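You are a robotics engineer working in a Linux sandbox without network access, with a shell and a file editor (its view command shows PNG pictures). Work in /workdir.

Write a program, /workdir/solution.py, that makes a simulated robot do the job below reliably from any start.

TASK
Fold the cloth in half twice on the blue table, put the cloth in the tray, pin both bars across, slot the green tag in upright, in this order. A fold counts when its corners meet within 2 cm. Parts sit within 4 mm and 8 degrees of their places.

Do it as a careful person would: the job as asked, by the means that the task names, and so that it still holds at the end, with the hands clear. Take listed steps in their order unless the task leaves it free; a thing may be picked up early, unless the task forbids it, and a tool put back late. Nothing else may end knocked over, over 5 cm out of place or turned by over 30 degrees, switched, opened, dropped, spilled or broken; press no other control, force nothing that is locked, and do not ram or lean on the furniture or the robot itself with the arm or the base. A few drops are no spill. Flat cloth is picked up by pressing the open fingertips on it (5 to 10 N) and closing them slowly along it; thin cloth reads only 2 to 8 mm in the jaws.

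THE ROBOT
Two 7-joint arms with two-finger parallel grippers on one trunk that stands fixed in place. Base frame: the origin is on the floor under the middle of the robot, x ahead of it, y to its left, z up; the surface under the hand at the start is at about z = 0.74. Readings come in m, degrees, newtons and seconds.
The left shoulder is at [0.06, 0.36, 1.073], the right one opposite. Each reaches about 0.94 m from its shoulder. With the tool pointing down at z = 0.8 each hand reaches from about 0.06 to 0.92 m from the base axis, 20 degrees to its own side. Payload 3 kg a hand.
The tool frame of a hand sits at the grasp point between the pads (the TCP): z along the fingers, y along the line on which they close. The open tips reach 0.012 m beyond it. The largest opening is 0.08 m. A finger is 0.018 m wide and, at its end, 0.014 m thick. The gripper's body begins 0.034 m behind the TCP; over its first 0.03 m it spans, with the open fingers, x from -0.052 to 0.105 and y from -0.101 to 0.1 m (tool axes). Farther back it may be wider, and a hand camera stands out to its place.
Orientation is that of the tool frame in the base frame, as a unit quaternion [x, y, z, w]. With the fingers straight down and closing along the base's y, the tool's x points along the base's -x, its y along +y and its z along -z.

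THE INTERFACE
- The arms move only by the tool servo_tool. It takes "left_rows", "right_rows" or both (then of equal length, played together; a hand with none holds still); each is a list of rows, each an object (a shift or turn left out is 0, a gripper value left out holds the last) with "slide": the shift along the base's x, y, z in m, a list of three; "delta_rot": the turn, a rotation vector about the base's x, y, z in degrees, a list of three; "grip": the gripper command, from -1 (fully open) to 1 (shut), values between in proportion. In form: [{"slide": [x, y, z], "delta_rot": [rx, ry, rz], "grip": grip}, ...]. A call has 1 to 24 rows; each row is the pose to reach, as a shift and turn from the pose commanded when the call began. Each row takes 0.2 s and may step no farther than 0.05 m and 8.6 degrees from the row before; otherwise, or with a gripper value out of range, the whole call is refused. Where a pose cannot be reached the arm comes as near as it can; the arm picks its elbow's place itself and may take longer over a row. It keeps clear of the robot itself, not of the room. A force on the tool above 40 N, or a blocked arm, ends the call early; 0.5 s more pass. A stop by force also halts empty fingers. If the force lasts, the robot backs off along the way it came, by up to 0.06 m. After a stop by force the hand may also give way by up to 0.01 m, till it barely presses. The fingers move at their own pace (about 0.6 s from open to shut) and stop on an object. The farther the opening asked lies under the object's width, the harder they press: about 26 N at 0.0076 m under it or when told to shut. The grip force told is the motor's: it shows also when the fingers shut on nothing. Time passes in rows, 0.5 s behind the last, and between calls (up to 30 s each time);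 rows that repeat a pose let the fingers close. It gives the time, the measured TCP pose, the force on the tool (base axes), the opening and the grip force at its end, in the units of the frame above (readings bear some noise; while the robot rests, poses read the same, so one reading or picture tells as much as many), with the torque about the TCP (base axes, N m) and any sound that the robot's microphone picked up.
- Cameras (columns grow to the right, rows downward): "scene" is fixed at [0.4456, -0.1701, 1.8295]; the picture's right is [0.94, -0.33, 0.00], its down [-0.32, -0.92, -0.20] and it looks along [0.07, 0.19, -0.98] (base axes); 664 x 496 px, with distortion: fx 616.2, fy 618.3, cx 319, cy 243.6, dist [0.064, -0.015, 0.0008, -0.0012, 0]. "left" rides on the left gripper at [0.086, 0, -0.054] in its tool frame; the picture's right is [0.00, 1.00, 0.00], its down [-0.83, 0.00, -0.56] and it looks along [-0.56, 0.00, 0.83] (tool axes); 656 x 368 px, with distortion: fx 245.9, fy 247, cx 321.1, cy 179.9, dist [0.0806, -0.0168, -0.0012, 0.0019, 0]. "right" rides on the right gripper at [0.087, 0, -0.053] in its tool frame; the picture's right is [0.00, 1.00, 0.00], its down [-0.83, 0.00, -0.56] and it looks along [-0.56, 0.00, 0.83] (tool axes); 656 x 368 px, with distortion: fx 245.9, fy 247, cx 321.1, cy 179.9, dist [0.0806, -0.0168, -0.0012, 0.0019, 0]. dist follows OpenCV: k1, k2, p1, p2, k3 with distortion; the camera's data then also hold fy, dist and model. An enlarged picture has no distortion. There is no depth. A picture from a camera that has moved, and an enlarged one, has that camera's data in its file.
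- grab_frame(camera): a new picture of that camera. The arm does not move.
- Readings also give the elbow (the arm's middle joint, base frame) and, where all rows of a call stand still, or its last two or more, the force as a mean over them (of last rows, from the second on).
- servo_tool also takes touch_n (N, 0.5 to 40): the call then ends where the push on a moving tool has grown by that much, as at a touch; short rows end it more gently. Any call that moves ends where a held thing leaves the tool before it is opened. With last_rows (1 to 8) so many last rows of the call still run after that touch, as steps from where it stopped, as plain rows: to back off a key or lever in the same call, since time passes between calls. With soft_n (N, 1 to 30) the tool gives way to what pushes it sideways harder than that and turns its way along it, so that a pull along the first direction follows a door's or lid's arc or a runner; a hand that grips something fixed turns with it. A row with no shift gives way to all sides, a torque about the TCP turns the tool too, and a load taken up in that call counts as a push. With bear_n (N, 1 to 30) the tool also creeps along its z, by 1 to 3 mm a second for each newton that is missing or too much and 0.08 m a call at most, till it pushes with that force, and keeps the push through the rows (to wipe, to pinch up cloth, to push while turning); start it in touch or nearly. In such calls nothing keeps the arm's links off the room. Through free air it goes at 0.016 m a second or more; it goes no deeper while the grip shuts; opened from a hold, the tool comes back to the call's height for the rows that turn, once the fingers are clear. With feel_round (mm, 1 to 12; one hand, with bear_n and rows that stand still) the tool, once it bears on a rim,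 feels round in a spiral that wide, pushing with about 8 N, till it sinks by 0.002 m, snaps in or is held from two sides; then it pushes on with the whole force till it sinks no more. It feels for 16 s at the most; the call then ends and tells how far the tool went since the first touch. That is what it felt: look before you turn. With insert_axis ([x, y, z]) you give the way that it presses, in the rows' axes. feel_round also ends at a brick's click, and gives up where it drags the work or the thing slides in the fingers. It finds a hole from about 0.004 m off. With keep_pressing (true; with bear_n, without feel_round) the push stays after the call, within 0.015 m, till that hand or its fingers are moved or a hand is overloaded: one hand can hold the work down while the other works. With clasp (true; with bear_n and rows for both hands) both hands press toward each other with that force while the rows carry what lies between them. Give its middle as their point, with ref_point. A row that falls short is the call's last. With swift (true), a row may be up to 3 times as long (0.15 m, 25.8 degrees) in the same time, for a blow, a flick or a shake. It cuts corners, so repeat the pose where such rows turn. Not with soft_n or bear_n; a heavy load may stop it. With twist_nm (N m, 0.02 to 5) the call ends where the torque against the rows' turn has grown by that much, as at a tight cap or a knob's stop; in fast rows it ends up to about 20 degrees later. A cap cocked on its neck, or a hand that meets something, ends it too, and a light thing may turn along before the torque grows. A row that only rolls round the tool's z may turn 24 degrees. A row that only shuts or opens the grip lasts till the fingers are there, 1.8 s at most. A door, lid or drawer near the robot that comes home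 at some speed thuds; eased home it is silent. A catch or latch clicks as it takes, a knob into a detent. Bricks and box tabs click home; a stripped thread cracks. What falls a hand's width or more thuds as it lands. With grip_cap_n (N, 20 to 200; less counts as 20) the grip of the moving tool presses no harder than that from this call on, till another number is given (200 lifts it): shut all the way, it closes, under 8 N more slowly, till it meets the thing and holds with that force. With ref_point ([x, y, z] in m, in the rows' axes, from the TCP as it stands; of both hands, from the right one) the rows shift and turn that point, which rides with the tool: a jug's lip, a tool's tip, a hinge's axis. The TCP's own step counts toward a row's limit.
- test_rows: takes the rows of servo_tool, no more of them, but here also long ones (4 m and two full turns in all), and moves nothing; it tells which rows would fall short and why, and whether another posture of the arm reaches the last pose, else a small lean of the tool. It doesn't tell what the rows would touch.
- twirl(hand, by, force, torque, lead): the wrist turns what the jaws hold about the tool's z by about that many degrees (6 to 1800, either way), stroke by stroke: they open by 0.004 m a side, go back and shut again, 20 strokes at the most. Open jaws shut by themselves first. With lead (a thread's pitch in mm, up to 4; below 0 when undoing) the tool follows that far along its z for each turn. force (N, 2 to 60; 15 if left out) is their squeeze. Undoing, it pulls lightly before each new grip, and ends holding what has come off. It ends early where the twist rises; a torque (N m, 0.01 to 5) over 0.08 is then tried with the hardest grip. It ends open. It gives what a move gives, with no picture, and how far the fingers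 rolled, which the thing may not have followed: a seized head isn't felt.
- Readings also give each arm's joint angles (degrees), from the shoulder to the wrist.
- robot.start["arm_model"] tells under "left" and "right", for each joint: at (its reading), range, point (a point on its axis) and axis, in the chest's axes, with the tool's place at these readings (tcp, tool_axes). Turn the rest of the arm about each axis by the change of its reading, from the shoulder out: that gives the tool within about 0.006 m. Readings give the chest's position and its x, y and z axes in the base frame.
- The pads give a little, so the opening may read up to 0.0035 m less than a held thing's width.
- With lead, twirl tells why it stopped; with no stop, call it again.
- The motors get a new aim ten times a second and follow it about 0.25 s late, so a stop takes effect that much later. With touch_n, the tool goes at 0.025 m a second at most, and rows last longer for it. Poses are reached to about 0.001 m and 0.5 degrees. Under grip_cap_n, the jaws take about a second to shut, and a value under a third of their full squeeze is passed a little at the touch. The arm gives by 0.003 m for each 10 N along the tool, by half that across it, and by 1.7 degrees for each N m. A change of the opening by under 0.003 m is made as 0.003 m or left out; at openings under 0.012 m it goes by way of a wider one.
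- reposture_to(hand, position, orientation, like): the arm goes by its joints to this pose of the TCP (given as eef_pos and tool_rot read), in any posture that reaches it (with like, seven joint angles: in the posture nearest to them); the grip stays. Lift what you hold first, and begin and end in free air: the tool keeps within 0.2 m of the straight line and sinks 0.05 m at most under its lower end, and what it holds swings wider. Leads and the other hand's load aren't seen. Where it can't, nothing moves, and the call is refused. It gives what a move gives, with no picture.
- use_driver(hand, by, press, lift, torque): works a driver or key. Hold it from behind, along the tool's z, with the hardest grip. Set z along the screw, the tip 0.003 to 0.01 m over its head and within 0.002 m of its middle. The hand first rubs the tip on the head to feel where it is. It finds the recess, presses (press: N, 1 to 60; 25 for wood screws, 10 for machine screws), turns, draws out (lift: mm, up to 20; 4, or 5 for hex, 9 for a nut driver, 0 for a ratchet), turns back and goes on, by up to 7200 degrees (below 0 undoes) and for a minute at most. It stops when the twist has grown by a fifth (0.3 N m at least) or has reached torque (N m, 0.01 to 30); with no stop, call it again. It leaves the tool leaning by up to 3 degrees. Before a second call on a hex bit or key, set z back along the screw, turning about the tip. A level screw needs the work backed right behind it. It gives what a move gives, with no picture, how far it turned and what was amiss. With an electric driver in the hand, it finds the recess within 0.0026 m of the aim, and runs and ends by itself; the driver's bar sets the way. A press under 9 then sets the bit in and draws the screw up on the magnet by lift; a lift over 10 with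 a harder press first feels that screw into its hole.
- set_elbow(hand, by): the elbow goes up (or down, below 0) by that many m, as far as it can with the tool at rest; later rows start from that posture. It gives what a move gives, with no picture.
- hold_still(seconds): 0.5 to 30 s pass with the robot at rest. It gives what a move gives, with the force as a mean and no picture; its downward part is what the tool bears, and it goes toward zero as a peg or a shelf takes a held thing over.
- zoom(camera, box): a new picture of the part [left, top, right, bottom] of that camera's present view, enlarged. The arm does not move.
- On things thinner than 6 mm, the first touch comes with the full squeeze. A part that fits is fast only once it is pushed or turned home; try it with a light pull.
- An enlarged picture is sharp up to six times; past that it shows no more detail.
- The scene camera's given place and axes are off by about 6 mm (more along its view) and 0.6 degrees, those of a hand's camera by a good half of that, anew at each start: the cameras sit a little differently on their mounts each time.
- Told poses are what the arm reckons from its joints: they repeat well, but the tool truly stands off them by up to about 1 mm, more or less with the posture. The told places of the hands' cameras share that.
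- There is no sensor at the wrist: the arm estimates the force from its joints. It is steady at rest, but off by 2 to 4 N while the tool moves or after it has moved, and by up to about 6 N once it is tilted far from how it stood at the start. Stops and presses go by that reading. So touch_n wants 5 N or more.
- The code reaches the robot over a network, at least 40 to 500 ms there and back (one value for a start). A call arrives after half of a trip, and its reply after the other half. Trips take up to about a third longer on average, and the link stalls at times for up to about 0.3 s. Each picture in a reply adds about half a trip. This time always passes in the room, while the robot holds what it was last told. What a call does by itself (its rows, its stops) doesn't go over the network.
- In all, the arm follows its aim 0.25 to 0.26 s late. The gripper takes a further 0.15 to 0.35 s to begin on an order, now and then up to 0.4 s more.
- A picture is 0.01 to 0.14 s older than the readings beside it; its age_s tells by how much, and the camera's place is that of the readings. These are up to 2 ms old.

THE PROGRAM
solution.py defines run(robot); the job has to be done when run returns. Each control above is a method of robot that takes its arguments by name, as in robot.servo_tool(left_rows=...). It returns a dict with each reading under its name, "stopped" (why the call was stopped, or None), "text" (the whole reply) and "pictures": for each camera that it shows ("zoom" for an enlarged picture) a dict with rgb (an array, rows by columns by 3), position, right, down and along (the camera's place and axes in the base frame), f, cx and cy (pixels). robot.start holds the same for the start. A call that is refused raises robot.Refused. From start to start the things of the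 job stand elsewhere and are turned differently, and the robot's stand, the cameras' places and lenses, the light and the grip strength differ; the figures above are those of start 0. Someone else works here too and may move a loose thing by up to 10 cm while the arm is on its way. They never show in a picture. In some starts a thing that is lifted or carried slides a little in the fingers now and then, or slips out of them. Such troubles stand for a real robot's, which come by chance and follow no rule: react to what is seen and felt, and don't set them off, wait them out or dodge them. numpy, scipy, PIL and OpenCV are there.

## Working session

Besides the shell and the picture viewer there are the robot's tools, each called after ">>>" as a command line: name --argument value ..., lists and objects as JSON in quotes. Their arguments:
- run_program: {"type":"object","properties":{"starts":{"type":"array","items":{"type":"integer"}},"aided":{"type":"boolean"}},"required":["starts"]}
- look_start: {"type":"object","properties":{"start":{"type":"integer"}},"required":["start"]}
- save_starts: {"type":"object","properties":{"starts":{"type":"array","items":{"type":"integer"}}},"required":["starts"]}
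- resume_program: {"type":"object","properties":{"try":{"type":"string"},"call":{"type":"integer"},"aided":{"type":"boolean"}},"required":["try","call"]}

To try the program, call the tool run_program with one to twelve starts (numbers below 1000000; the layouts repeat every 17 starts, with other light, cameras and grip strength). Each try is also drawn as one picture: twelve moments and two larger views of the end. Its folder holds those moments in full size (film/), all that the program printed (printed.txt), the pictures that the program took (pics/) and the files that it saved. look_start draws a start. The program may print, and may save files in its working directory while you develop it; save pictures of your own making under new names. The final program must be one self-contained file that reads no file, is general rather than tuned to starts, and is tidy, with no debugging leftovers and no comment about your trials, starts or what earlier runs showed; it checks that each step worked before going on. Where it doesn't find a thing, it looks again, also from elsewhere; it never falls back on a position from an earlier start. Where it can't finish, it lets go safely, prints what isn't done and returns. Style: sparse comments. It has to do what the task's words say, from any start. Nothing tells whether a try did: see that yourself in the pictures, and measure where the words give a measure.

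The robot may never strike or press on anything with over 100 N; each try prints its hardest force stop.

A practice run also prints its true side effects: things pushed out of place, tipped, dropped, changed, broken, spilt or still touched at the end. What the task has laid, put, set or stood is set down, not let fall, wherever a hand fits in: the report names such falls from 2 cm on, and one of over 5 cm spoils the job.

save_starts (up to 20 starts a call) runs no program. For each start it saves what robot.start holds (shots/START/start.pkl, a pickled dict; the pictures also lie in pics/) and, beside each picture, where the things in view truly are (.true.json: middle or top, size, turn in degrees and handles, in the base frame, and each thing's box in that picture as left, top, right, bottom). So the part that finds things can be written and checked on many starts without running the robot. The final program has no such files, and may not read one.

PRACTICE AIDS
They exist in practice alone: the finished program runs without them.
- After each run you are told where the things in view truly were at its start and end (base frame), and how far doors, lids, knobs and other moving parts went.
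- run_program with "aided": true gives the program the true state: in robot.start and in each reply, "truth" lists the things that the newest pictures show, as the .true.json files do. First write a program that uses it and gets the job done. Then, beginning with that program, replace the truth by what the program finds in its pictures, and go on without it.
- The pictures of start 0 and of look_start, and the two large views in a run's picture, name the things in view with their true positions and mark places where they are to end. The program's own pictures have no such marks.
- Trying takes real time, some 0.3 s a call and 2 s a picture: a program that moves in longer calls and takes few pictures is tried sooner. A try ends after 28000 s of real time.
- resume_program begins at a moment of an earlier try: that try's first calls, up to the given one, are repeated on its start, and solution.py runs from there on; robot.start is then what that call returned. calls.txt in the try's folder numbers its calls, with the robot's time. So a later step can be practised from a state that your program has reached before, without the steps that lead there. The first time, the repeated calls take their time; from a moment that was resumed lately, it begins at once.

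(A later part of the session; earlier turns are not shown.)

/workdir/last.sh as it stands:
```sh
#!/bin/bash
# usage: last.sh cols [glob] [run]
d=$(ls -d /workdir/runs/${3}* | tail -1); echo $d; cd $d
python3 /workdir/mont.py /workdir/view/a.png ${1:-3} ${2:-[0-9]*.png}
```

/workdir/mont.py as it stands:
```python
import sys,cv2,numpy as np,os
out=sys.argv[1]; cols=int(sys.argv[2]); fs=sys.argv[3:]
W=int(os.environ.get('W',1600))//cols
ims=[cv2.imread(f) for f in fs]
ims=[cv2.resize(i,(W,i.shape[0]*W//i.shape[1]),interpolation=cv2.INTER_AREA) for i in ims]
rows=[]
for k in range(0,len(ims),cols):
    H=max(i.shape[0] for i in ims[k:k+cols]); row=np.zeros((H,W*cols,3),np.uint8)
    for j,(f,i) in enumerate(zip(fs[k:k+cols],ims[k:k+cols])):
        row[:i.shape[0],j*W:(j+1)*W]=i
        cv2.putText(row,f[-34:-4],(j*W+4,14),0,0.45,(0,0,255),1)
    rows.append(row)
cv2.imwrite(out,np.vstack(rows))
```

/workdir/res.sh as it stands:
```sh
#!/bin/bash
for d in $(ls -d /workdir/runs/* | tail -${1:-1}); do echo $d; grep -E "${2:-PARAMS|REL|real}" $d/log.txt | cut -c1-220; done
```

```bash
cd /workdir; cat dev/lib.py; echo ------; cat dev/c.py; echo ------; cat dev/h.py; echo -----; cat dev/e40.py; echo -----; cat dev/e41.py; cat dev/queue.txt
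```

```text
import numpy as np, cv2, pickle, time
from scipy.spatial.transform import Rotation as R, Slerp
np.set_printoptions(precision=4,suppress=True,linewidth=160)
DOWN = R.from_quat([0,1,0,0])
def rx(a): return R.from_euler('x',a,degrees=True)
def ry(a): return R.from_euler('y',a,degrees=True)
def rz(a): return R.from_euler('z',a,degrees=True)
def ori(yaw=0, pitch=0, roll=0):
    return rz(yaw)*ry(pitch)*rx(roll)*DOWN
def G(w): return float(np.clip(1-2*w/0.08,-1,1))
def V(*a): return np.array(a,float)
class Bot:
    def __init__(s, robot):
        s.r=robot; s.last=robot.start; s.n=0
        s.cmd={h:(s.pos(h),s.rot(h)) for h in('left','right')}
    def pos(s,h): return np.array(s.last[h+'_eef_pos'])
    def rot(s,h): return R.from_quat(s.last[h+'_tool_rot'])
    def force(s,h): return np.array(s.last[h+'_wrist_force'])
    def width(s,h): return s.last[h+'_grip_width']
    def sync(s,h): s.cmd[h]=(s.pos(h),s.rot(h))
    def state(s,h): return f"{h[0]} p={s.pos(h)} c={s.cmd[h][0]} F={s.force(h)} w={s.width(h)} gf={s.last[h+'_grip_force']}"
    def play(s,paths,**kw):
        n=len(next(iter(paths.values())))
        for a in range(0,n,24):
            args={}
            for h,path in paths.items():
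                p0,q0=s.cmd[h]; rows=[]
                for p,q,g in path[a:a+24]:
                    row=dict(slide=[float(v) for v in p-p0],delta_rot=[float(v) for v in (q*q0.inv()).as_rotvec(degrees=True)])
                    if g is not None: row['grip']=g
                    rows.append(row)
                args[h+'_rows']=rows
            s.last=s.r.servo_tool(**args,**kw)
            for h,path in paths.items():
                s.cmd[h]=path[a:a+24][-1][:2]
                if s.last['stopped'] or 'bear_n' in kw or 'out of reach' in s.last['text']: s.sync(h)
            print(f"t={s.last['time_s']}",' | '.join(s.state(h) for h in paths),(s.last['stopped'] or '')[:90])
            extra=[l for l in s.last['text'].split('\n') if not l.startswith(('time_s','left_','right_','chest','left joints','right joints','stopped','stops so far'))]
            if extra: print('   >>',extra)
            if s.last['stopped']: break
        return s.last
    def move(s,step=0.045,turn=8,grip=None,n=1,hold=0,left=None,right=None,**kw):
        tg={h:t for h,t in(('left',left),('right',right)) if t is not None}
        for h,(p,q) in tg.items():
            p0,q0=s.cmd[h]
            if q is None: q=q0
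            n=max(n,int(np.ceil(np.linalg.norm(p-p0)/step)),int(np.ceil(np.degrees((q*q0.inv()).magnitude())/turn)))
        paths={}
        for h,(p,q) in tg.items():
            p0,q0=s.cmd[h]
            if q is None: q=q0
            w=(q*q0.inv()).as_rotvec()
            paths[h]=[(p0+(np.array(p)-p0)*t,R.from_rotvec(w*t)*q0,grip) for t in list(np.arange(1,n+1)/n)+[1]*hold]
        return s.play(paths,**kw)
    def go(s,h,p,q=None,**kw): return s.move(**{h:(np.array(p,float),q)},**kw)
    def grips(s,hs,gs,**kw):
        return s.play({h:[(*s.cmd[h],g) for g in gs] for h in hs},**kw)
    def snap(s,cam,name=None,box=None):
        r=s.r.zoom(camera=cam,box=[int(b) for b in box]) if box is not None else s.r.grab_frame(camera=cam)
        pic=r['pictures']['zoom' if box is not None else cam]
        s.truth=r.get('truth'); s.n+=1
        if name:
            cv2.imwrite(f'{s.n:02d}_{name}.png',pic['rgb'][:,:,::-1]); pickle.dump(dict(pic,truth=s.truth),open(f'{s.n:02d}_{name}.pkl','wb'))
            c=s.thing('cloth')
            if c: print(name,'cloth',c['own_corners'],'top',c['top_z'],'open',c['lies_open'],'ctr',c['centre'])
        return pic
    def thing(s,name):
        for t in getattr(s,'truth',None) or s.last.get('truth') or []:
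            if t['name']==name: return t
    def scene(s,name,c,half=0.25):
        cam=s.r.start['pictures']['scene'] if 'scene' in s.r.start.get('pictures',{}) else s.__dict__.setdefault('sc',None) or s.snap('scene')
        s.sc=cam
        q=(np.array(c)-cam['position'])@np.array([cam['right'],cam['down'],cam['along']]).T
        u,v=cam['cx']+cam['f']*q[0]/q[2],cam['cy']+cam['f']*q[1]/q[2]; r=cam['f']*half/q[2]
        return s.snap('scene',name,[max(0,u-r*1.2),max(0,v-r*.9),min(664,u+r*1.2),min(496,v+r*.9)])
    def pinch(s,h,w0,force=7,rows=10):
        s.go(h,s.cmd[h][0]-V(0,0,0.03),step=0.004,touch_n=5)
        s.grips([h],[G(w0)]*3+[G(w0*(1-(i+1)/rows)) for i in range(rows)]+[1]*3,bear_n=force)
def unit(v): return v/np.linalg.norm(v)
Z=V(0,0,1)
def corners(b):
    c=np.array(b.thing('cloth')['own_corners']); c[:,2]=0.74
    m=c.mean(0); out={}
    for p in c: out[('n' if p[0]<m[0] else 'f')+('l' if p[1]>m[1] else 'r')]=p
    return out
_LOG=open('log.txt','w')
def print(*a):
    _LOG.write(' '.join(str(x) for x in a)+'\n'); _LOG.flush()
def pinch(b,T,w0=0.04,force=5,n=8):
    b.move(**{h:(p+Z*0.08,q) for h,(p,q) in T.items()},grip=G(w0))
    b.move(**{h:(p+Z*0.026,q) for h,(p,q) in T.items()},step=0.02)
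    for h in T: b.go(h,b.cmd[h][0]-V(0,0,0.018),step=0.002,touch_n=5)
    b.play({h:[(b.cmd[h][0],b.cmd[h][1],G(w0))]*3+[(b.cmd[h][0],b.cmd[h][1],G(w0*max(0,1-(i+1)/n))) for i in range(n+2)] for h in T},bear_n=force)
def drape(b,hs,d,run,zend,N=20):
    S={h:b.cmd[h] for h in hs}
    b.play({h:[(p+d*run*t+Z*(zend-p[2])*t**1.3,q,1) for t in np.arange(1,N+1)/N] for h,(p,q) in S.items()})
def gaps(b):
    c=np.array(b.thing('cloth')['own_corners'])
    print('GAPS',[f'{i}{j}:{np.linalg.norm(c[i]-c[j])*1000:.0f}' for i in range(4) for j in range(i)])
def park(b): b.move(left=(V(0.45,0.5,1.0),ori()),right=(V(0.45,-0.55,1.0),ori()))
def popq():
    import fcntl
    f=open('/workdir/dev/queue.txt','r+'); fcntl.flock(f,fcntl.LOCK_EX)
    L=f.read().strip().split('\n'); f.seek(0); f.truncate(); f.write('\n'.join(L[1:])+'\n'); f.close()
    P=eval('dict('+L[0]+')'); print('PARAMS',P); return P
def rel(b,name,o,cam="left",save=True):
    pic=b.snap(cam,None); cv2.imwrite(f"{b.n:02d}_{name}.png",pic["rgb"][:,:,::-1])
    c=b.thing('cloth')
    if c is None: print('REL',name,'unseen'); return
    k=np.array(c['own_corners']); g=max(np.linalg.norm(k[i]-k[j]) for i in range(4) for j in range(i))
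    print('REL',name,((k-o)*1000).round().astype(int).tolist(),'top',c['top_z'],'maxgap %.0f'%(g*1000))
------
H=('left','right'); EX=V(1,0,0); EY=V(0,1,0)
def ease(b,T,speed=0.03,turn=5,hold=0,grip=None,**kw):
    n=2
    for h,(p,q) in T.items():
        p0,q0=b.cmd[h]; q=q0 if q is None else q
        n=max(n,int(np.ceil(1.57*np.linalg.norm(p-p0)/speed)),int(np.ceil(1.57*np.degrees((q*q0.inv()).magnitude())/turn)))
    ts=list(0.5-0.5*np.cos(np.pi*np.arange(1,n+1)/n))+[1]*hold; paths={}
    for h,(p,q) in T.items():
        p0,q0=b.cmd[h]; q=q0 if q is None else q; w=(q*q0.inv()).as_rotvec()
        paths[h]=[(p0+(p-p0)*t,R.from_rotvec(w*t)*q0,grip) for t in ts]
    return b.play(paths,**kw)
def shift(b,d,hs=H,**kw): b.move(**{h:(b.cmd[h][0]+d,None) for h in hs},**kw)
def bars(b): return sorted([t for t in b.truth if t['name']=='keeper bar'],key=lambda t:t['centre'][0])
def dirv(a): return V(np.cos(np.radians(a)),np.sin(np.radians(a)),0)
def ang(v): return float(np.degrees(np.arctan2(v[1],v[0])))
def flat(p,z=0.74): return V(p[0],p[1],z)
def K(b,cam='scene'):
    b.snap(cam); return np.array(b.thing('cloth')['own_corners'])
def score(b,name,u,d,cam='scene'):
    k=K(b,cam); c=b.thing('cloth'); g=max(np.linalg.norm(k[i]-k[j]) for i in range(4) for j in range(i))
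    A=(k-k.mean(0))@np.array([u,-d,Z]).T*1000; o=(k.mean(0)-b.cmd['right'][0])@np.array([u,-d,Z]).T*1000
    print('REL',name,A.round().astype(int).tolist(),'splay %.1f delta %.1f'%tuple(((A[0]+A[3]-A[1]-A[2])/2)[[0,2 if 'hang' in name else 1]]),'from tcp',o.round(),'top',c['top_z'],'ctr',c['centre'],'GAP %.0f'%(g*1000))
def pairs(name,k,o): print('REL',name,((k-o)*1000).round().astype(int).tolist(),'L',((k[0]-k[3])*1000).round(),'R',((k[1]-k[2])*1000).round())
def carry(b,mid,yaw,**kw):
    m=(b.cmd['left'][0]+b.cmd['right'][0])/2; r=rz(yaw-ang(b.cmd['left'][0]-b.cmd['right'][0])+90)
    ease(b,{h:(mid+r.apply(b.cmd[h][0]-m),r*b.cmd[h][1]) for h in H},**kw)

def origin(b): return flat([t for t in b.truth if t['name']=='tray' and 'top' in t][0]['top'],0)-V(0.545,0.215,0)
def first(b,g,O):
    k=K(b); c=k*V(1,1,0)+Z*0.74
    L=(c[0]+c[3])/2; Rr=(c[1]+c[2])/2; ey=unit(L-Rr); yaw=ang(ey)-90
    T={'left':(L-ey*0.03,ori(yaw-90,5)),'right':(Rr+ey*0.03,ori(yaw+90,5))}
    b.move(**{h:(p+Z*0.15,q) for h,(p,q) in T.items()},grip=G(0.04))
    b.move(**{h:(p+Z*0.022,q) for h,(p,q) in T.items()},step=0.03)
    for h in T: b.go(h,b.cmd[h][0]-V(0,0,0.014),step=0.002,touch_n=5)
    b.play({h:[(*b.cmd[h],G(0.04))]*3+[(*b.cmd[h],G(0.04*max(0,1-(i+1)/8))) for i in range(10)] for h in T},bear_n=5,grip_cap_n=40)
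    shift(b,Z*0.13,step=0.012)
    u=dirv(30); swing(b,O+V(0.515,-0.135,0.88)-u*0.095,30-yaw,speed=0.02,turn=3)
    drape(b,H,u,0.15,0.76)
    b.grips(H,[G(0.04)]*2); shift(b,Z*0.1,step=0.025); J(b)
    k=K(b,'left'); pairs('fold1',rz(-30).apply(k-k.mean(0)),0); return k
def shot(b,cam,name,box=None):
    pic=b.snap(cam,None,box); cv2.imwrite(f'{b.n:02d}_{name}.png',pic['rgb'][:,:,::-1]); pickle.dump(dict(pic,truth=b.truth),open(f'{b.n:02d}_{name}.pkl','wb'))
    c=b.thing('cloth'); return np.array(c['own_corners']) if c else None
def trows(b,way):
    args={}
    for h in H:
        p0,q0=b.cmd[h]
        args[h+'_rows']=[dict(slide=[float(v) for v in w[h][0]-p0],delta_rot=[float(v) for v in (w[h][1]*q0.inv()).as_rotvec(degrees=True)]) for w in way]
    return b.r.test_rows(**args)['text']
def pair(m,yaw,s,pl,pr,z):
    u=dirv(yaw); return {'left':(flat(m+u*s/2,z),ori(yaw-180,pl)),'right':(flat(m-u*s/2,z),ori(yaw,pr))}
def J(b): print('JOINTS',b.last['left_joint angles'],b.last['right_joint angles'])
def repost(b,h,p,yaw,pitch=0):
    sg=1 if h=='left' else -1; az=-sg*ang(p-V(0.06,0.36*sg,0))
    like=[az,10,0,115,0,55,az+sg*yaw]
    b.last=b.r.reposture_to(hand=h,position=[float(v) for v in p],orientation=[float(v) for v in ori(yaw,pitch).as_quat()],like=like)
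    b.cmd[h]=(p,ori(yaw,pitch)); J(b)
def press2(b,T,w0,F,n=10,cap=40,z=0.764):
    b.move(**{h:(flat(p,0.81),q) for h,(p,q) in T.items()},grip=G(w0))
    b.move(**{h:(flat(p,z if h=='right' else z+0.002),q) for h,(p,q) in T.items()},step=0.02)
    for h in T: b.go(h,b.cmd[h][0]-V(0,0,0.018),step=0.002,touch_n=5)
    b.play({h:[(*b.cmd[h],G(w0))]*3+[(*b.cmd[h],G(w0*max(0,1-(i+1)/n))) for i in range(n+2)] for h in T},bear_n=F,grip_cap_n=cap)
def rep(b,name,u,d,cam='right',box=None):
    k=shot(b,cam,name,box)
    if k is None: k=K(b,'scene')
    g=max(np.linalg.norm(k[i]-k[j]) for i in range(4) for j in range(i))
    A=(k-k.mean(0))@np.array([u,-d,Z]).T*1000; L=A[:,1] if 'hang' not in name else -A[:,2]
    print('REL',name,A.round().astype(int).tolist(),'splay %.0f delta %.0f e %.0f'%((A[0]+A[3]-A[1]-A[2])[0]/2,(L[0]+L[3]-L[1]-L[2])/2,(L[2]+L[3]-L[0]-L[1])/2),'ctr',(k.mean(0)*1000).round(),'top',b.thing('cloth')['top_z'],'w',b.width('left'),b.width('right'),'GAP %.0f'%(g*1000))
def rigid(b,m,r,m2): return {h:(m2+r.apply(b.cmd[h][0]-m),r*b.cmd[h][1]) for h in H}
def swing(b,m2,yaw,speed=0.025,turn=5,hold=2):
    m=(b.cmd['left'][0]+b.cmd['right'][0])/2; n=max(3,int(1.57*max(np.linalg.norm(m2-m)/speed,abs(yaw)/turn))+1)
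    ts=list(0.5-0.5*np.cos(np.pi*np.arange(1,n+1)/n))+[1]*hold; W=[rigid(b,m,rz(yaw*t),m+(m2-m)*t) for t in ts]
    b.play({h:[(*w[h],None) for w in W] for h in H})
------
def gap(k): return max(np.linalg.norm(k[i]-k[j]) for i in range(4) for j in range(i))*1000
def W(b): return 'w %.1f %.1f'%(b.width('left')*1000,b.width('right')*1000)
def mid(b): return (b.cmd['left'][0]+b.cmd['right'][0])/2
def KK(b):
    for cam in ('right','left','scene'):
        b.snap(cam); c=b.thing('cloth')
        if c: return np.array(c['own_corners'])
def rep1(b,name,hang=False):
    k=KK(b); u=-EX; A=np.array([u if not hang else Z,EY]).T*1000
    print('REL %6s'%name,'L',((k[0]-k[3])@A).round(),'R',((k[1]-k[2])@A).round(),'mean',(k.mean(0)*1000).round(),'top',b.thing('cloth')['top_z'],W(b)); return k
def say(b,name,hang=False,pic=None):
    if pic: shot(b,pic,name)
    k=KK(b); l,r=b.pos('left'),b.pos('right'); u=unit(flat(l-r,0)); v=np.cross(Z,u)
    A=(k-(l+r)/2)@np.array([u,v,Z]).T*1000; C=A[:,0]; L=-A[:,2] if hang else np.abs(A[:,1]); f=lambda x,s: float(np.dot(x,s))/2
    print('REL %6s'%name,'splay %3.0f a %3.0f t %3.0f | delta %3.0f e %3.0f s %3.0f | u %.0f len %.0f'%(f(C,[1,-1,-1,1]),f(C,[1,1,-1,-1]),f(C,[1,-1,1,-1]),f(L,[1,-1,-1,1]),f(L,[-1,-1,1,1]),f(L,[1,-1,1,-1]),C.mean(),L.mean()),'flare %.0f'%f(A[:,1],[1,-1,-1,1]) if hang else 'GAP %.0f'%gap(k),W(b),'top',b.thing('cloth')['top_z']); return k
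def path(b,pts,step=0.012,hs=H):
    m=mid(b); pts=np.array([m]+[V(x,m[1],z) for x,z in pts]); s=np.r_[0,np.cumsum(np.linalg.norm(np.diff(pts,axis=0),axis=1))]
    n=int(np.ceil(s[-1]/step)); P=[V(*[np.interp(t,s,pts[:,i]) for i in range(3)]) for t in np.arange(1,n+1)/n*s[-1]]
    b.play({h:[(b.cmd[h][0]+p-m,b.cmd[h][1],None) for p in P] for h in hs})
def fold1(b,g,O):
    k=K(b); c=k*V(1,1,0)+Z*0.74; w0=0.04; n=8
    L=(c[0]+c[3])/2; Rr=(c[1]+c[2])/2; ey=unit(L-Rr); yaw=ang(ey)-90; ex=dirv(yaw); i=g('in1',0.03)
    T={'left':(L-ey*i+ex*g('oL',0),ori(yaw-90,5)),'right':(Rr+ey*i+ex*g('oR',0),ori(yaw+90,5))}
    b.move(**{h:(p+Z*0.15,q) for h,(p,q) in T.items()},grip=G(w0))
    b.move(**{h:(p+Z*0.022,q) for h,(p,q) in T.items()},step=0.03)
    for h in T: b.go(h,b.cmd[h][0]-V(0,0,0.014),step=0.002,touch_n=5)
    b.play({h:[(*b.cmd[h],G(w0))]*3+[(*b.cmd[h],G(w0*max(0,1-(i+1)/n))) for i in range(n+2)] for h in T},bear_n=5,grip_cap_n=40)
    shift(b,Z*0.13,step=0.012)
    swing(b,O+V(0.69,-0.13,0.88),-yaw,speed=0.02,turn=3); rep1(b,'hang1',True)
    drape(b,H,-EX,0.15,0.76); T=dict(b.cmd)
    b.grips(H,[G(0.04)]*2); shift(b,Z*0.1,step=0.025); rep1(b,'fold1'); shot(b,'right','fold1')
    return T
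def take(b,h,p,q):
    b.go(h,flat(p,0.85),q,grip=G(0.05)); b.go(h,flat(p,0.7545),step=0.025); b.grips([h],[1],grip_cap_n=200)
def setrod(b,g,O):
    b.move(left=(O+V(0.5,0.2,0.95),None)); h='right'
    for _ in range(3):
        b.go(h,O+V(0.66,-0.2,0.95),ori(90),grip=G(0.05)); b.snap(h)
        t=min(bars(b),key=lambda t:t['centre'][0]); yaw=t['yaw']%180
        take(b,h,V(*t['centre']),ori(yaw)); b.go(h,b.cmd[h][0]+Z*0.05,step=0.02)
        e=O+V(g('xr',0.405),-0.13,0.7545)
        if not b.last['stopped']: b.go(h,e+Z*0.05,ori(0),step=0.03)
        if b.width(h)>0.015: break
        print('REL slipped'); b.go(h,b.cmd[h][0]+Z*0.05)
    b.go(h,e+Z*0.0005,step=0.015); b.grips([h],[G(0.05)]); b.go(h,e+Z*0.1); b.snap(h)
    t=min(bars(b),key=lambda t:t['centre'][0]); print('REL rod',t['centre'],t['yaw']); return V(*t['centre']),t['yaw']
-----
def relay2(b,g,O,rod):
    k=KK(b)
    y=rod[1]+g('dy',-0.008)+mid(b)[1]-k[:,1].mean()
    swing(b,V(O[0]+0.545,y,0.885),g('dyaw',0),speed=0.02); rep1(b,'hang1',True)
    drape(b,H,-EX,0.15,0.762)
    b.grips(H,[G(0.04)]*2); shift(b,Z*0.1,step=0.025); k=rep1(b,'over'); return k
def line(b,d,pts,step=0.012,hs=H):
    S={h:b.cmd[h] for h in hs}; z0=b.cmd[hs[-1]][0][2]; P=np.array([(0,z0)]+list(pts)); s=np.r_[0,np.cumsum(np.linalg.norm(np.diff(P,axis=0),axis=1))]
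    n=int(np.ceil(s[-1]/step)); Q=[(np.interp(t,s,P[:,0]),np.interp(t,s,P[:,1])-z0) for t in np.arange(1,n+1)/n*s[-1]]
    b.play({h:[(p+d*x+Z*z,q,None) for x,z in Q] for h,(p,q) in S.items()})
def clamp(b,g,p,q):
    u=unit(flat(p-b.cmd['right'][0],0))
    b.go('left',p+Z*0.03+u*0.09,q,grip=G(0.06)); b.go('left',p+Z*0.03); b.go('left',p,step=0.02); b.grips(['left'],[G(0.04),G(0.032),G(0.028),1],grip_cap_n=g('cap',40))
def lay(b,k,floor,pts,step=0.012):
    z0=floor+0.005+mid(b)[2]-k[:,2].min(); S=dict(b.cmd); m=S['left'][0]+EY*0.0
    P=np.array([(0,m[2],0,0),(0,z0,0,0)]+[(x,z0-dz if dz<0.5 else dz,y,a) for x,dz,y,a in pts])
    s=np.r_[0,np.cumsum(np.linalg.norm(np.diff(P*[1,1,1,0.003],axis=0),axis=1))]; n=int(np.ceil(s[-1]/step))
    Q=[[np.interp(t,s,P[:,i]) for i in range(4)] for t in np.arange(1,n+1)/n*s[-1]]
    b.play({h:[(V(m[0]+x,m[1]+y,z)+rz(a).apply(p-m),rz(a)*q,None) for x,z,y,a in Q] for h,(p,q) in S.items()})
def elbow(b,h,by):
    b.last=b.r.set_elbow(hand=h,by=by); J(b); print('REL elbow',b.last[h+'_elbow'],b.last['stopped'],b.pos(h)-b.cmd[h][0])
def rodfold(b,g,O,rod,k):
    xl=g('xl',0.045); p=flat(rod-EX*0.085,0.7555); span=k[:,0].mean()-xl-p[0]; d=EX; print('REL span',span)
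    b.move(left=(V(p[0]+span+0.08,rod[1]+0.12,0.98),ori(-135)),right=(flat(p-EY*0.06,0.87),ori(30)),grip=G(0.046))
    b.move(left=(V(p[0]+span+0.1,rod[1],0.985),ori(-180,-6)),right=(p+Z*0.05,ori(0,-6))); b.go('right',p,step=0.02); b.grips(['right'],[1],grip_cap_n=200); J(b)
    b.go('right',flat(p,0.965),step=0.012); shot(b,'left','side')
    clamp(b,g,flat(p+EX*span,0.963),ori(-180,-6)); say(b,'hang',True)
    swing(b,V(O[0]+0.42,O[1]-0.14,0.964),90); home=dict(b.cmd); J(b); elbow(b,'right',0.3)
    for i,pts in enumerate(g('lays')):
        k=say(b,'hang',True); print('REL',pts)
        if i<2: shot(b,'left','hang',[240,20,400,140])
        lay(b,k,0.74,pts); say(b,'table',pic='left')
        b.move(**{h:(p+V(0.09,0,-0.085),q) for h,(p,q) in home.items()},step=0.016); b.move(**home,step=0.016,hold=3)
def run(robot):
    b=Bot(robot); P=popq(); g=P.get
    O=V(0,0,0); rod=V(0.406,-0.131,0.748)
    k=relay2(b,g,O,rod); rodfold(b,g,O,rod,k)
-----
def relay2(b,g,O,rod):
    k=KK(b)
    y=rod[1]+g('dy',-0.008)+mid(b)[1]-k[:,1].mean()
    swing(b,V(O[0]+0.545,y,0.885),g('dyaw',0),speed=0.02); rep1(b,'hang1',True)
    drape(b,H,-EX,0.15,0.762)
    b.grips(H,[G(0.04)]*2); shift(b,Z*0.1,step=0.025); k=rep1(b,'over'); return k
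def line(b,d,pts,step=0.012,hs=H):
    S={h:b.cmd[h] for h in hs}; z0=b.cmd[hs[-1]][0][2]; P=np.array([(0,z0)]+list(pts)); s=np.r_[0,np.cumsum(np.linalg.norm(np.diff(P,axis=0),axis=1))]
    n=int(np.ceil(s[-1]/step)); Q=[(np.interp(t,s,P[:,0]),np.interp(t,s,P[:,1])-z0) for t in np.arange(1,n+1)/n*s[-1]]
    b.play({h:[(p+d*x+Z*z,q,None) for x,z in Q] for h,(p,q) in S.items()})
def clamp(b,g,p,q):
    u=unit(flat(p-b.cmd['right'][0],0))
    b.go('left',p+Z*0.03+u*0.09,q,grip=G(0.06)); b.go('left',p+Z*0.03); b.go('left',p,step=0.02); b.grips(['left'],[G(0.04),G(0.032),G(0.028),1],grip_cap_n=g('cap',40))
def lay(b,k,floor,pts,step=0.012):
    z0=floor+0.005+mid(b)[2]-k[:,2].min(); S=dict(b.cmd); m=S['left'][0]+EY*0.0
    P=np.array([(0,m[2],0,0),(0,z0,0,0)]+[(x,z0-dz if dz<0.5 else dz,y,a) for x,dz,y,a in pts])
    s=np.r_[0,np.cumsum(np.linalg.norm(np.diff(P*[1,1,1,0.003],axis=0),axis=1))]; n=int(np.ceil(s[-1]/step))
    Q=[[np.interp(t,s,P[:,i]) for i in range(4)] for t in np.arange(1,n+1)/n*s[-1]]
    b.play({h:[(V(m[0]+x,m[1]+y,z)+rz(a).apply(p-m),rz(a)*q,None) for x,z,y,a in Q] for h,(p,q) in S.items()})
def elbow(b,h,by):
    b.last=b.r.set_elbow(hand=h,by=by); J(b); print('REL elbow',b.last[h+'_elbow'],b.last['stopped'],b.pos(h)-b.cmd[h][0])
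def rolled(b,a): b.move(**{h:(p,ry(a)*ori(-90 if h=='left' else 90,-6)) for h,(p,q) in b.cmd.items()},turn=4,hold=2)
def run(robot):
    b=Bot(robot); P=popq(); g=P.get; home=dict(b.cmd); d=EX
    def up():
        b.move(**{h:(p+V(0.09,0,-0.085),None) for h,(p,q) in home.items()},step=0.016); b.move(**home,step=0.016,hold=2)
    k=say(b,'hang',True); lay(b,k,0.74,[(0.04,0.025,0,0),(0.12,0.812,0,0)]); up()
    for a,pts in g('lays'):
        rolled(b,a); k=say(b,'hang',True); print('REL',a,pts)
        lay(b,k,0.74,[p+(0,0) for p in pts]); say(b,'table'); up()
    for a,roll in g('ups'):
        rolled(b,a); k=say(b,'hang',True); print('REL',a,roll)
        lay(b,k,0.74,[p+(0,0) for p in g('tab')]); say(b,'table')
        b.grips(['left'],[G(0.05)]); b.go('left',b.cmd['left'][0]+V(0,0.03,0.1),home['left'][1]); k=say(b,'free')
        p,q=b.cmd['right']; sl=V(0,k[:,1].mean()-(p[1]+0.185),0); print('REL slide',sl[1])
        b.go('right',p+sl,step=0.01)
        b.go('right',flat(p+sl+d*0.035,0.765),ry(roll)*home['right'][1],step=0.006,turn=5); say(b,'pushed',pic='left')
        b.go('left',home['left'][0]+V(0.05,0.1,0.03))
        line(b,d,[(0.01,0.79),(-0.03,0.85),(-0.09,0.92),(-0.13,0.96)],0.012,['right'])
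        b.move(right=home['right'],step=0.015,turn=5)
        clamp(b,g,*home['left']); k=say(b,'hang0',True)
lays=[(-10,[(0.04,0.025),(0.125,0.812)]),(-20,[(0.04,0.025),(0.125,0.812)]),(0,[(0.02,0.025),(0.11,0.812)]),(-10,[(0.025,0.025),(0.115,0.812)]),(-15,[(0.05,0.025),(0.14,0.812)])],tab=[(0.04,0.025),(0.125,0.812),(0.155,0.78),(0.17,0.763)],ups=[(-12,30),(-12,20),(-12,25)]
```

>>> resume_program --try "059_start0" --call 56 --aided true

```text
start 0: the program ran to its end; ended at 268 s after 91 calls; force stops 0; side effects: ks bar is still touched; ticking is still touched; picture: runs/060_start0/film.png
truly, at the start (base frame, m): cloth middle [0.53, -0.129, 0.741], its own corners [[0.395, 0.058, 0.741], [0.396, -0.302, 0.742], [0.656, -0.311, 0.741], [0.655, 0.049, 0.741]], 100% lying open; blue table top [0.649, 0.315, 0.74], turned -90.0 degrees; tray top [0.545, 0.215, 0.744], turned -90.0 degrees; keeper bar middle [0.703, -0.179, 0.748], turned -86.0 degrees; keeper bar middle [0.805, -0.166, 0.748], turned -99.0 degrees; green tag middle [0.705, 0.03, 0.78], turned -90.0 degrees; tray middle [0.539, 0.215, 0.767], turned -90.0 degrees; leaflet middle [0.843, 0.325, 0.873], turned -90.0 degrees; swatch pad middle [0.6, 0.415, 0.752], turned -180.0 degrees; binding roll middle [0.46, 0.415, 0.756], turned 90.0 degrees; red tag middle [0.765, 0.03, 0.78], turned -90.0 degrees; brown mailer right inner wall middle [0.52, 0.514, 0.741], turned to 0.0 degrees (shut 90.0, open 0.0); brown mailer right wall top middle [0.52, 0.545, 0.741], turned to 0.0 degrees (shut 90.0, open 0.0); brown mailer right back ear middle [0.612, 0.582, 0.741], turned to 0.0 degrees (shut 90.0, open 0.0); brown mailer right outer wall middle [0.52, 0.578,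 0.741], turned to 0.0 degrees (shut 90.0, open 0.0)
truly, at the end (base frame, m): cloth middle [0.422, -0.083, 0.883], its own corners [[0.4, -0.025, 0.804], [0.435, -0.046, 0.778], [0.437, -0.039, 0.774], [0.389, -0.02, 0.817]], 10% lying open; blue table top [0.649, 0.315, 0.74], turned -90.0 degrees; tray top [0.545, 0.215, 0.744], turned -90.0 degrees; keeper bar middle [0.421, -0.125, 0.951], turned -90.0 degrees; keeper bar middle [0.805, -0.166, 0.748], turned -99.0 degrees; green tag middle [0.705, 0.03, 0.78], turned -90.0 degrees; tray middle [0.539, 0.215, 0.767], turned -90.0 degrees; red tag middle [0.765, 0.03, 0.78], turned -90.0 degrees
truly, parts that move: brown mailer right inner wall turns from 90 (shut) to 0 (open) degrees: 0 at the start, 0 to 0 on the way, 0 at the end; brown mailer right wall top turns from 90 (shut) to 0 (open) degrees: 0 at the start, 0 to 0 on the way, 0 at the end; brown mailer right back ear turns from 90 (shut) to 0 (open) degrees: 0 at the start, 0 to 0 on the way, 0 at the end; brown mailer right outer wall turns from 90 (shut) to 0 (open) degrees: 0 at the start, 0 to 0 on the way, 0 at the end
```

```bash
cd /workdir; ./res.sh 1 "REL|>>|JOINTS"; ./last.sh 3
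```

```text
/workdir/runs/060_start0
REL   hang splay   6 a  -6 t   3 | delta -37 e  -6 s  12 | u 116 len 162 flare 47 w 25.3 21.5 top 0.975
REL   hang splay   0 a  -4 t   2 | delta -31 e  -5 s  12 | u 115 len 162 flare 40 w 25.5 21.5 top 0.975
REL -10 [(0.04, 0.025), (0.125, 0.812)]
REL  table splay   5 a  -7 t   1 | delta  -8 e  -8 s   5 | u 115 len 92 GAP 20 w 25.5 21.5 top 0.825
REL   hang splay   1 a  -1 t   1 | delta -26 e  -4 s  11 | u 116 len 161 flare 34 w 25.3 21.5 top 0.976
REL -20 [(0.04, 0.025), (0.125, 0.812)]
REL  table splay   6 a  -5 t   1 | delta -10 e  -8 s   6 | u 117 len 89 GAP 21 w 25.5 21.5 top 0.826
REL   hang splay   0 a  -4 t  -1 | delta -37 e  -5 s  12 | u 115 len 162 flare 44 w 25.3 21.5 top 0.976
REL 0 [(0.02, 0.025), (0.11, 0.812)]
REL  table splay   3 a  -4 t   1 | delta   5 e  -8 s   3 | u 116 len 97 GAP 13 w 25.3 21.5 top 0.825
REL   hang splay   1 a  -1 t  -1 | delta -32 e  -5 s  12 | u 115 len 162 flare 39 w 25.3 21.5 top 0.976
REL -10 [(0.025, 0.025), (0.115, 0.812)]
REL  table splay   5 a  -4 t   0 | delta  -1 e -11 s   4 | u 117 len 91 GAP 16 w 25.5 21.5 top 0.825
REL   hang splay   1 a  -1 t  -1 | delta -29 e  -5 s  12 | u 115 len 161 flare 36 w 25.3 21.5 top 0.975
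REL -15 [(0.05, 0.025), (0.14, 0.812)]
REL  table splay   6 a  -4 t  -1 | delta -15 e  -8 s   5 | u 117 len 95 GAP 26 w 25.3 21.5 top 0.825
REL   hang splay   0 a  -1 t  -1 | delta -31 e  -5 s  13 | u 116 len 162 flare 38 w 25.3 21.5 top 0.975
REL -12 30
REL  table splay   5 a  -2 t   0 | delta -12 e  -7 s   6 | u 121 len 122 GAP 21 w 25.3 21.5 top 0.781
REL   free splay   5 a  -2 t   1 | delta -13 e  -8 s   6 | u 106 len 123 GAP 22 w 50.3 21.5 top 0.781
REL slide 0.00435000000000001
REL pushed splay   1 a  -0 t   1 | delta -13 e  -7 s   7 | u 125 len 112 GAP 20 w 50.3 21.5 top 0.778
REL  hang0 splay  10 a  -4 t  -5 | delta -37 e  -5 s  11 | u 113 len 165 flare 38 w 25.6 21.5 top 0.973
REL   hang splay   9 a  -4 t  -3 | delta -31 e  -5 s  11 | u 114 len 165 flare 33 w 25.6 21.5 top 0.974
REL -12 20
REL  table splay  10 a  -3 t  -1 | delta -11 e  -7 s   6 | u 116 len 123 GAP 22 w 25.6 21.5 top 0.777
REL   free splay   9 a  -3 t  -1 | delta -10 e  -7 s   5 | u 100 len 125 GAP 22 w 49.6 21.5 top 0.779
REL slide -0.00039999999999999064
REL pushed splay   7 a  -2 t   0 | delta -11 e  -7 s   6 | u 122 len 113 GAP 20 w 49.6 21.5 top 0.776
REL  hang0 splay  11 a  -6 t  -5 | delta -36 e  -6 s  11 | u 112 len 166 flare 34 w 26.2 21.5 top 0.972
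REL   hang splay  10 a  -7 t  -6 | delta -30 e  -7 s  11 | u 111 len 166 flare 36 w 26.2 21.5 top 0.972
REL -12 25
REL  table splay   9 a  -5 t  -2 | delta -13 e  -8 s   7 | u 113 len 125 GAP 24 w 25.6 21.5 top 0.774
REL   free splay   8 a  -4 t  -1 | delta -11 e  -7 s   6 | u 98 len 125 GAP 22 w 49.6 21.5 top 0.778
REL slide -0.0031499999999999896
REL pushed splay   6 a  -3 t  -0 | delta -13 e  -8 s   6 | u 121 len 114 GAP 22 w 49.6 21.5 top 0.777
REL  hang0 splay  20 a  -6 t   1 | delta -34 e  -4 s   8 | u 108 len 171 flare 40 w 26.2 21.5 top 0.971
/workdir/runs/060_start0
```

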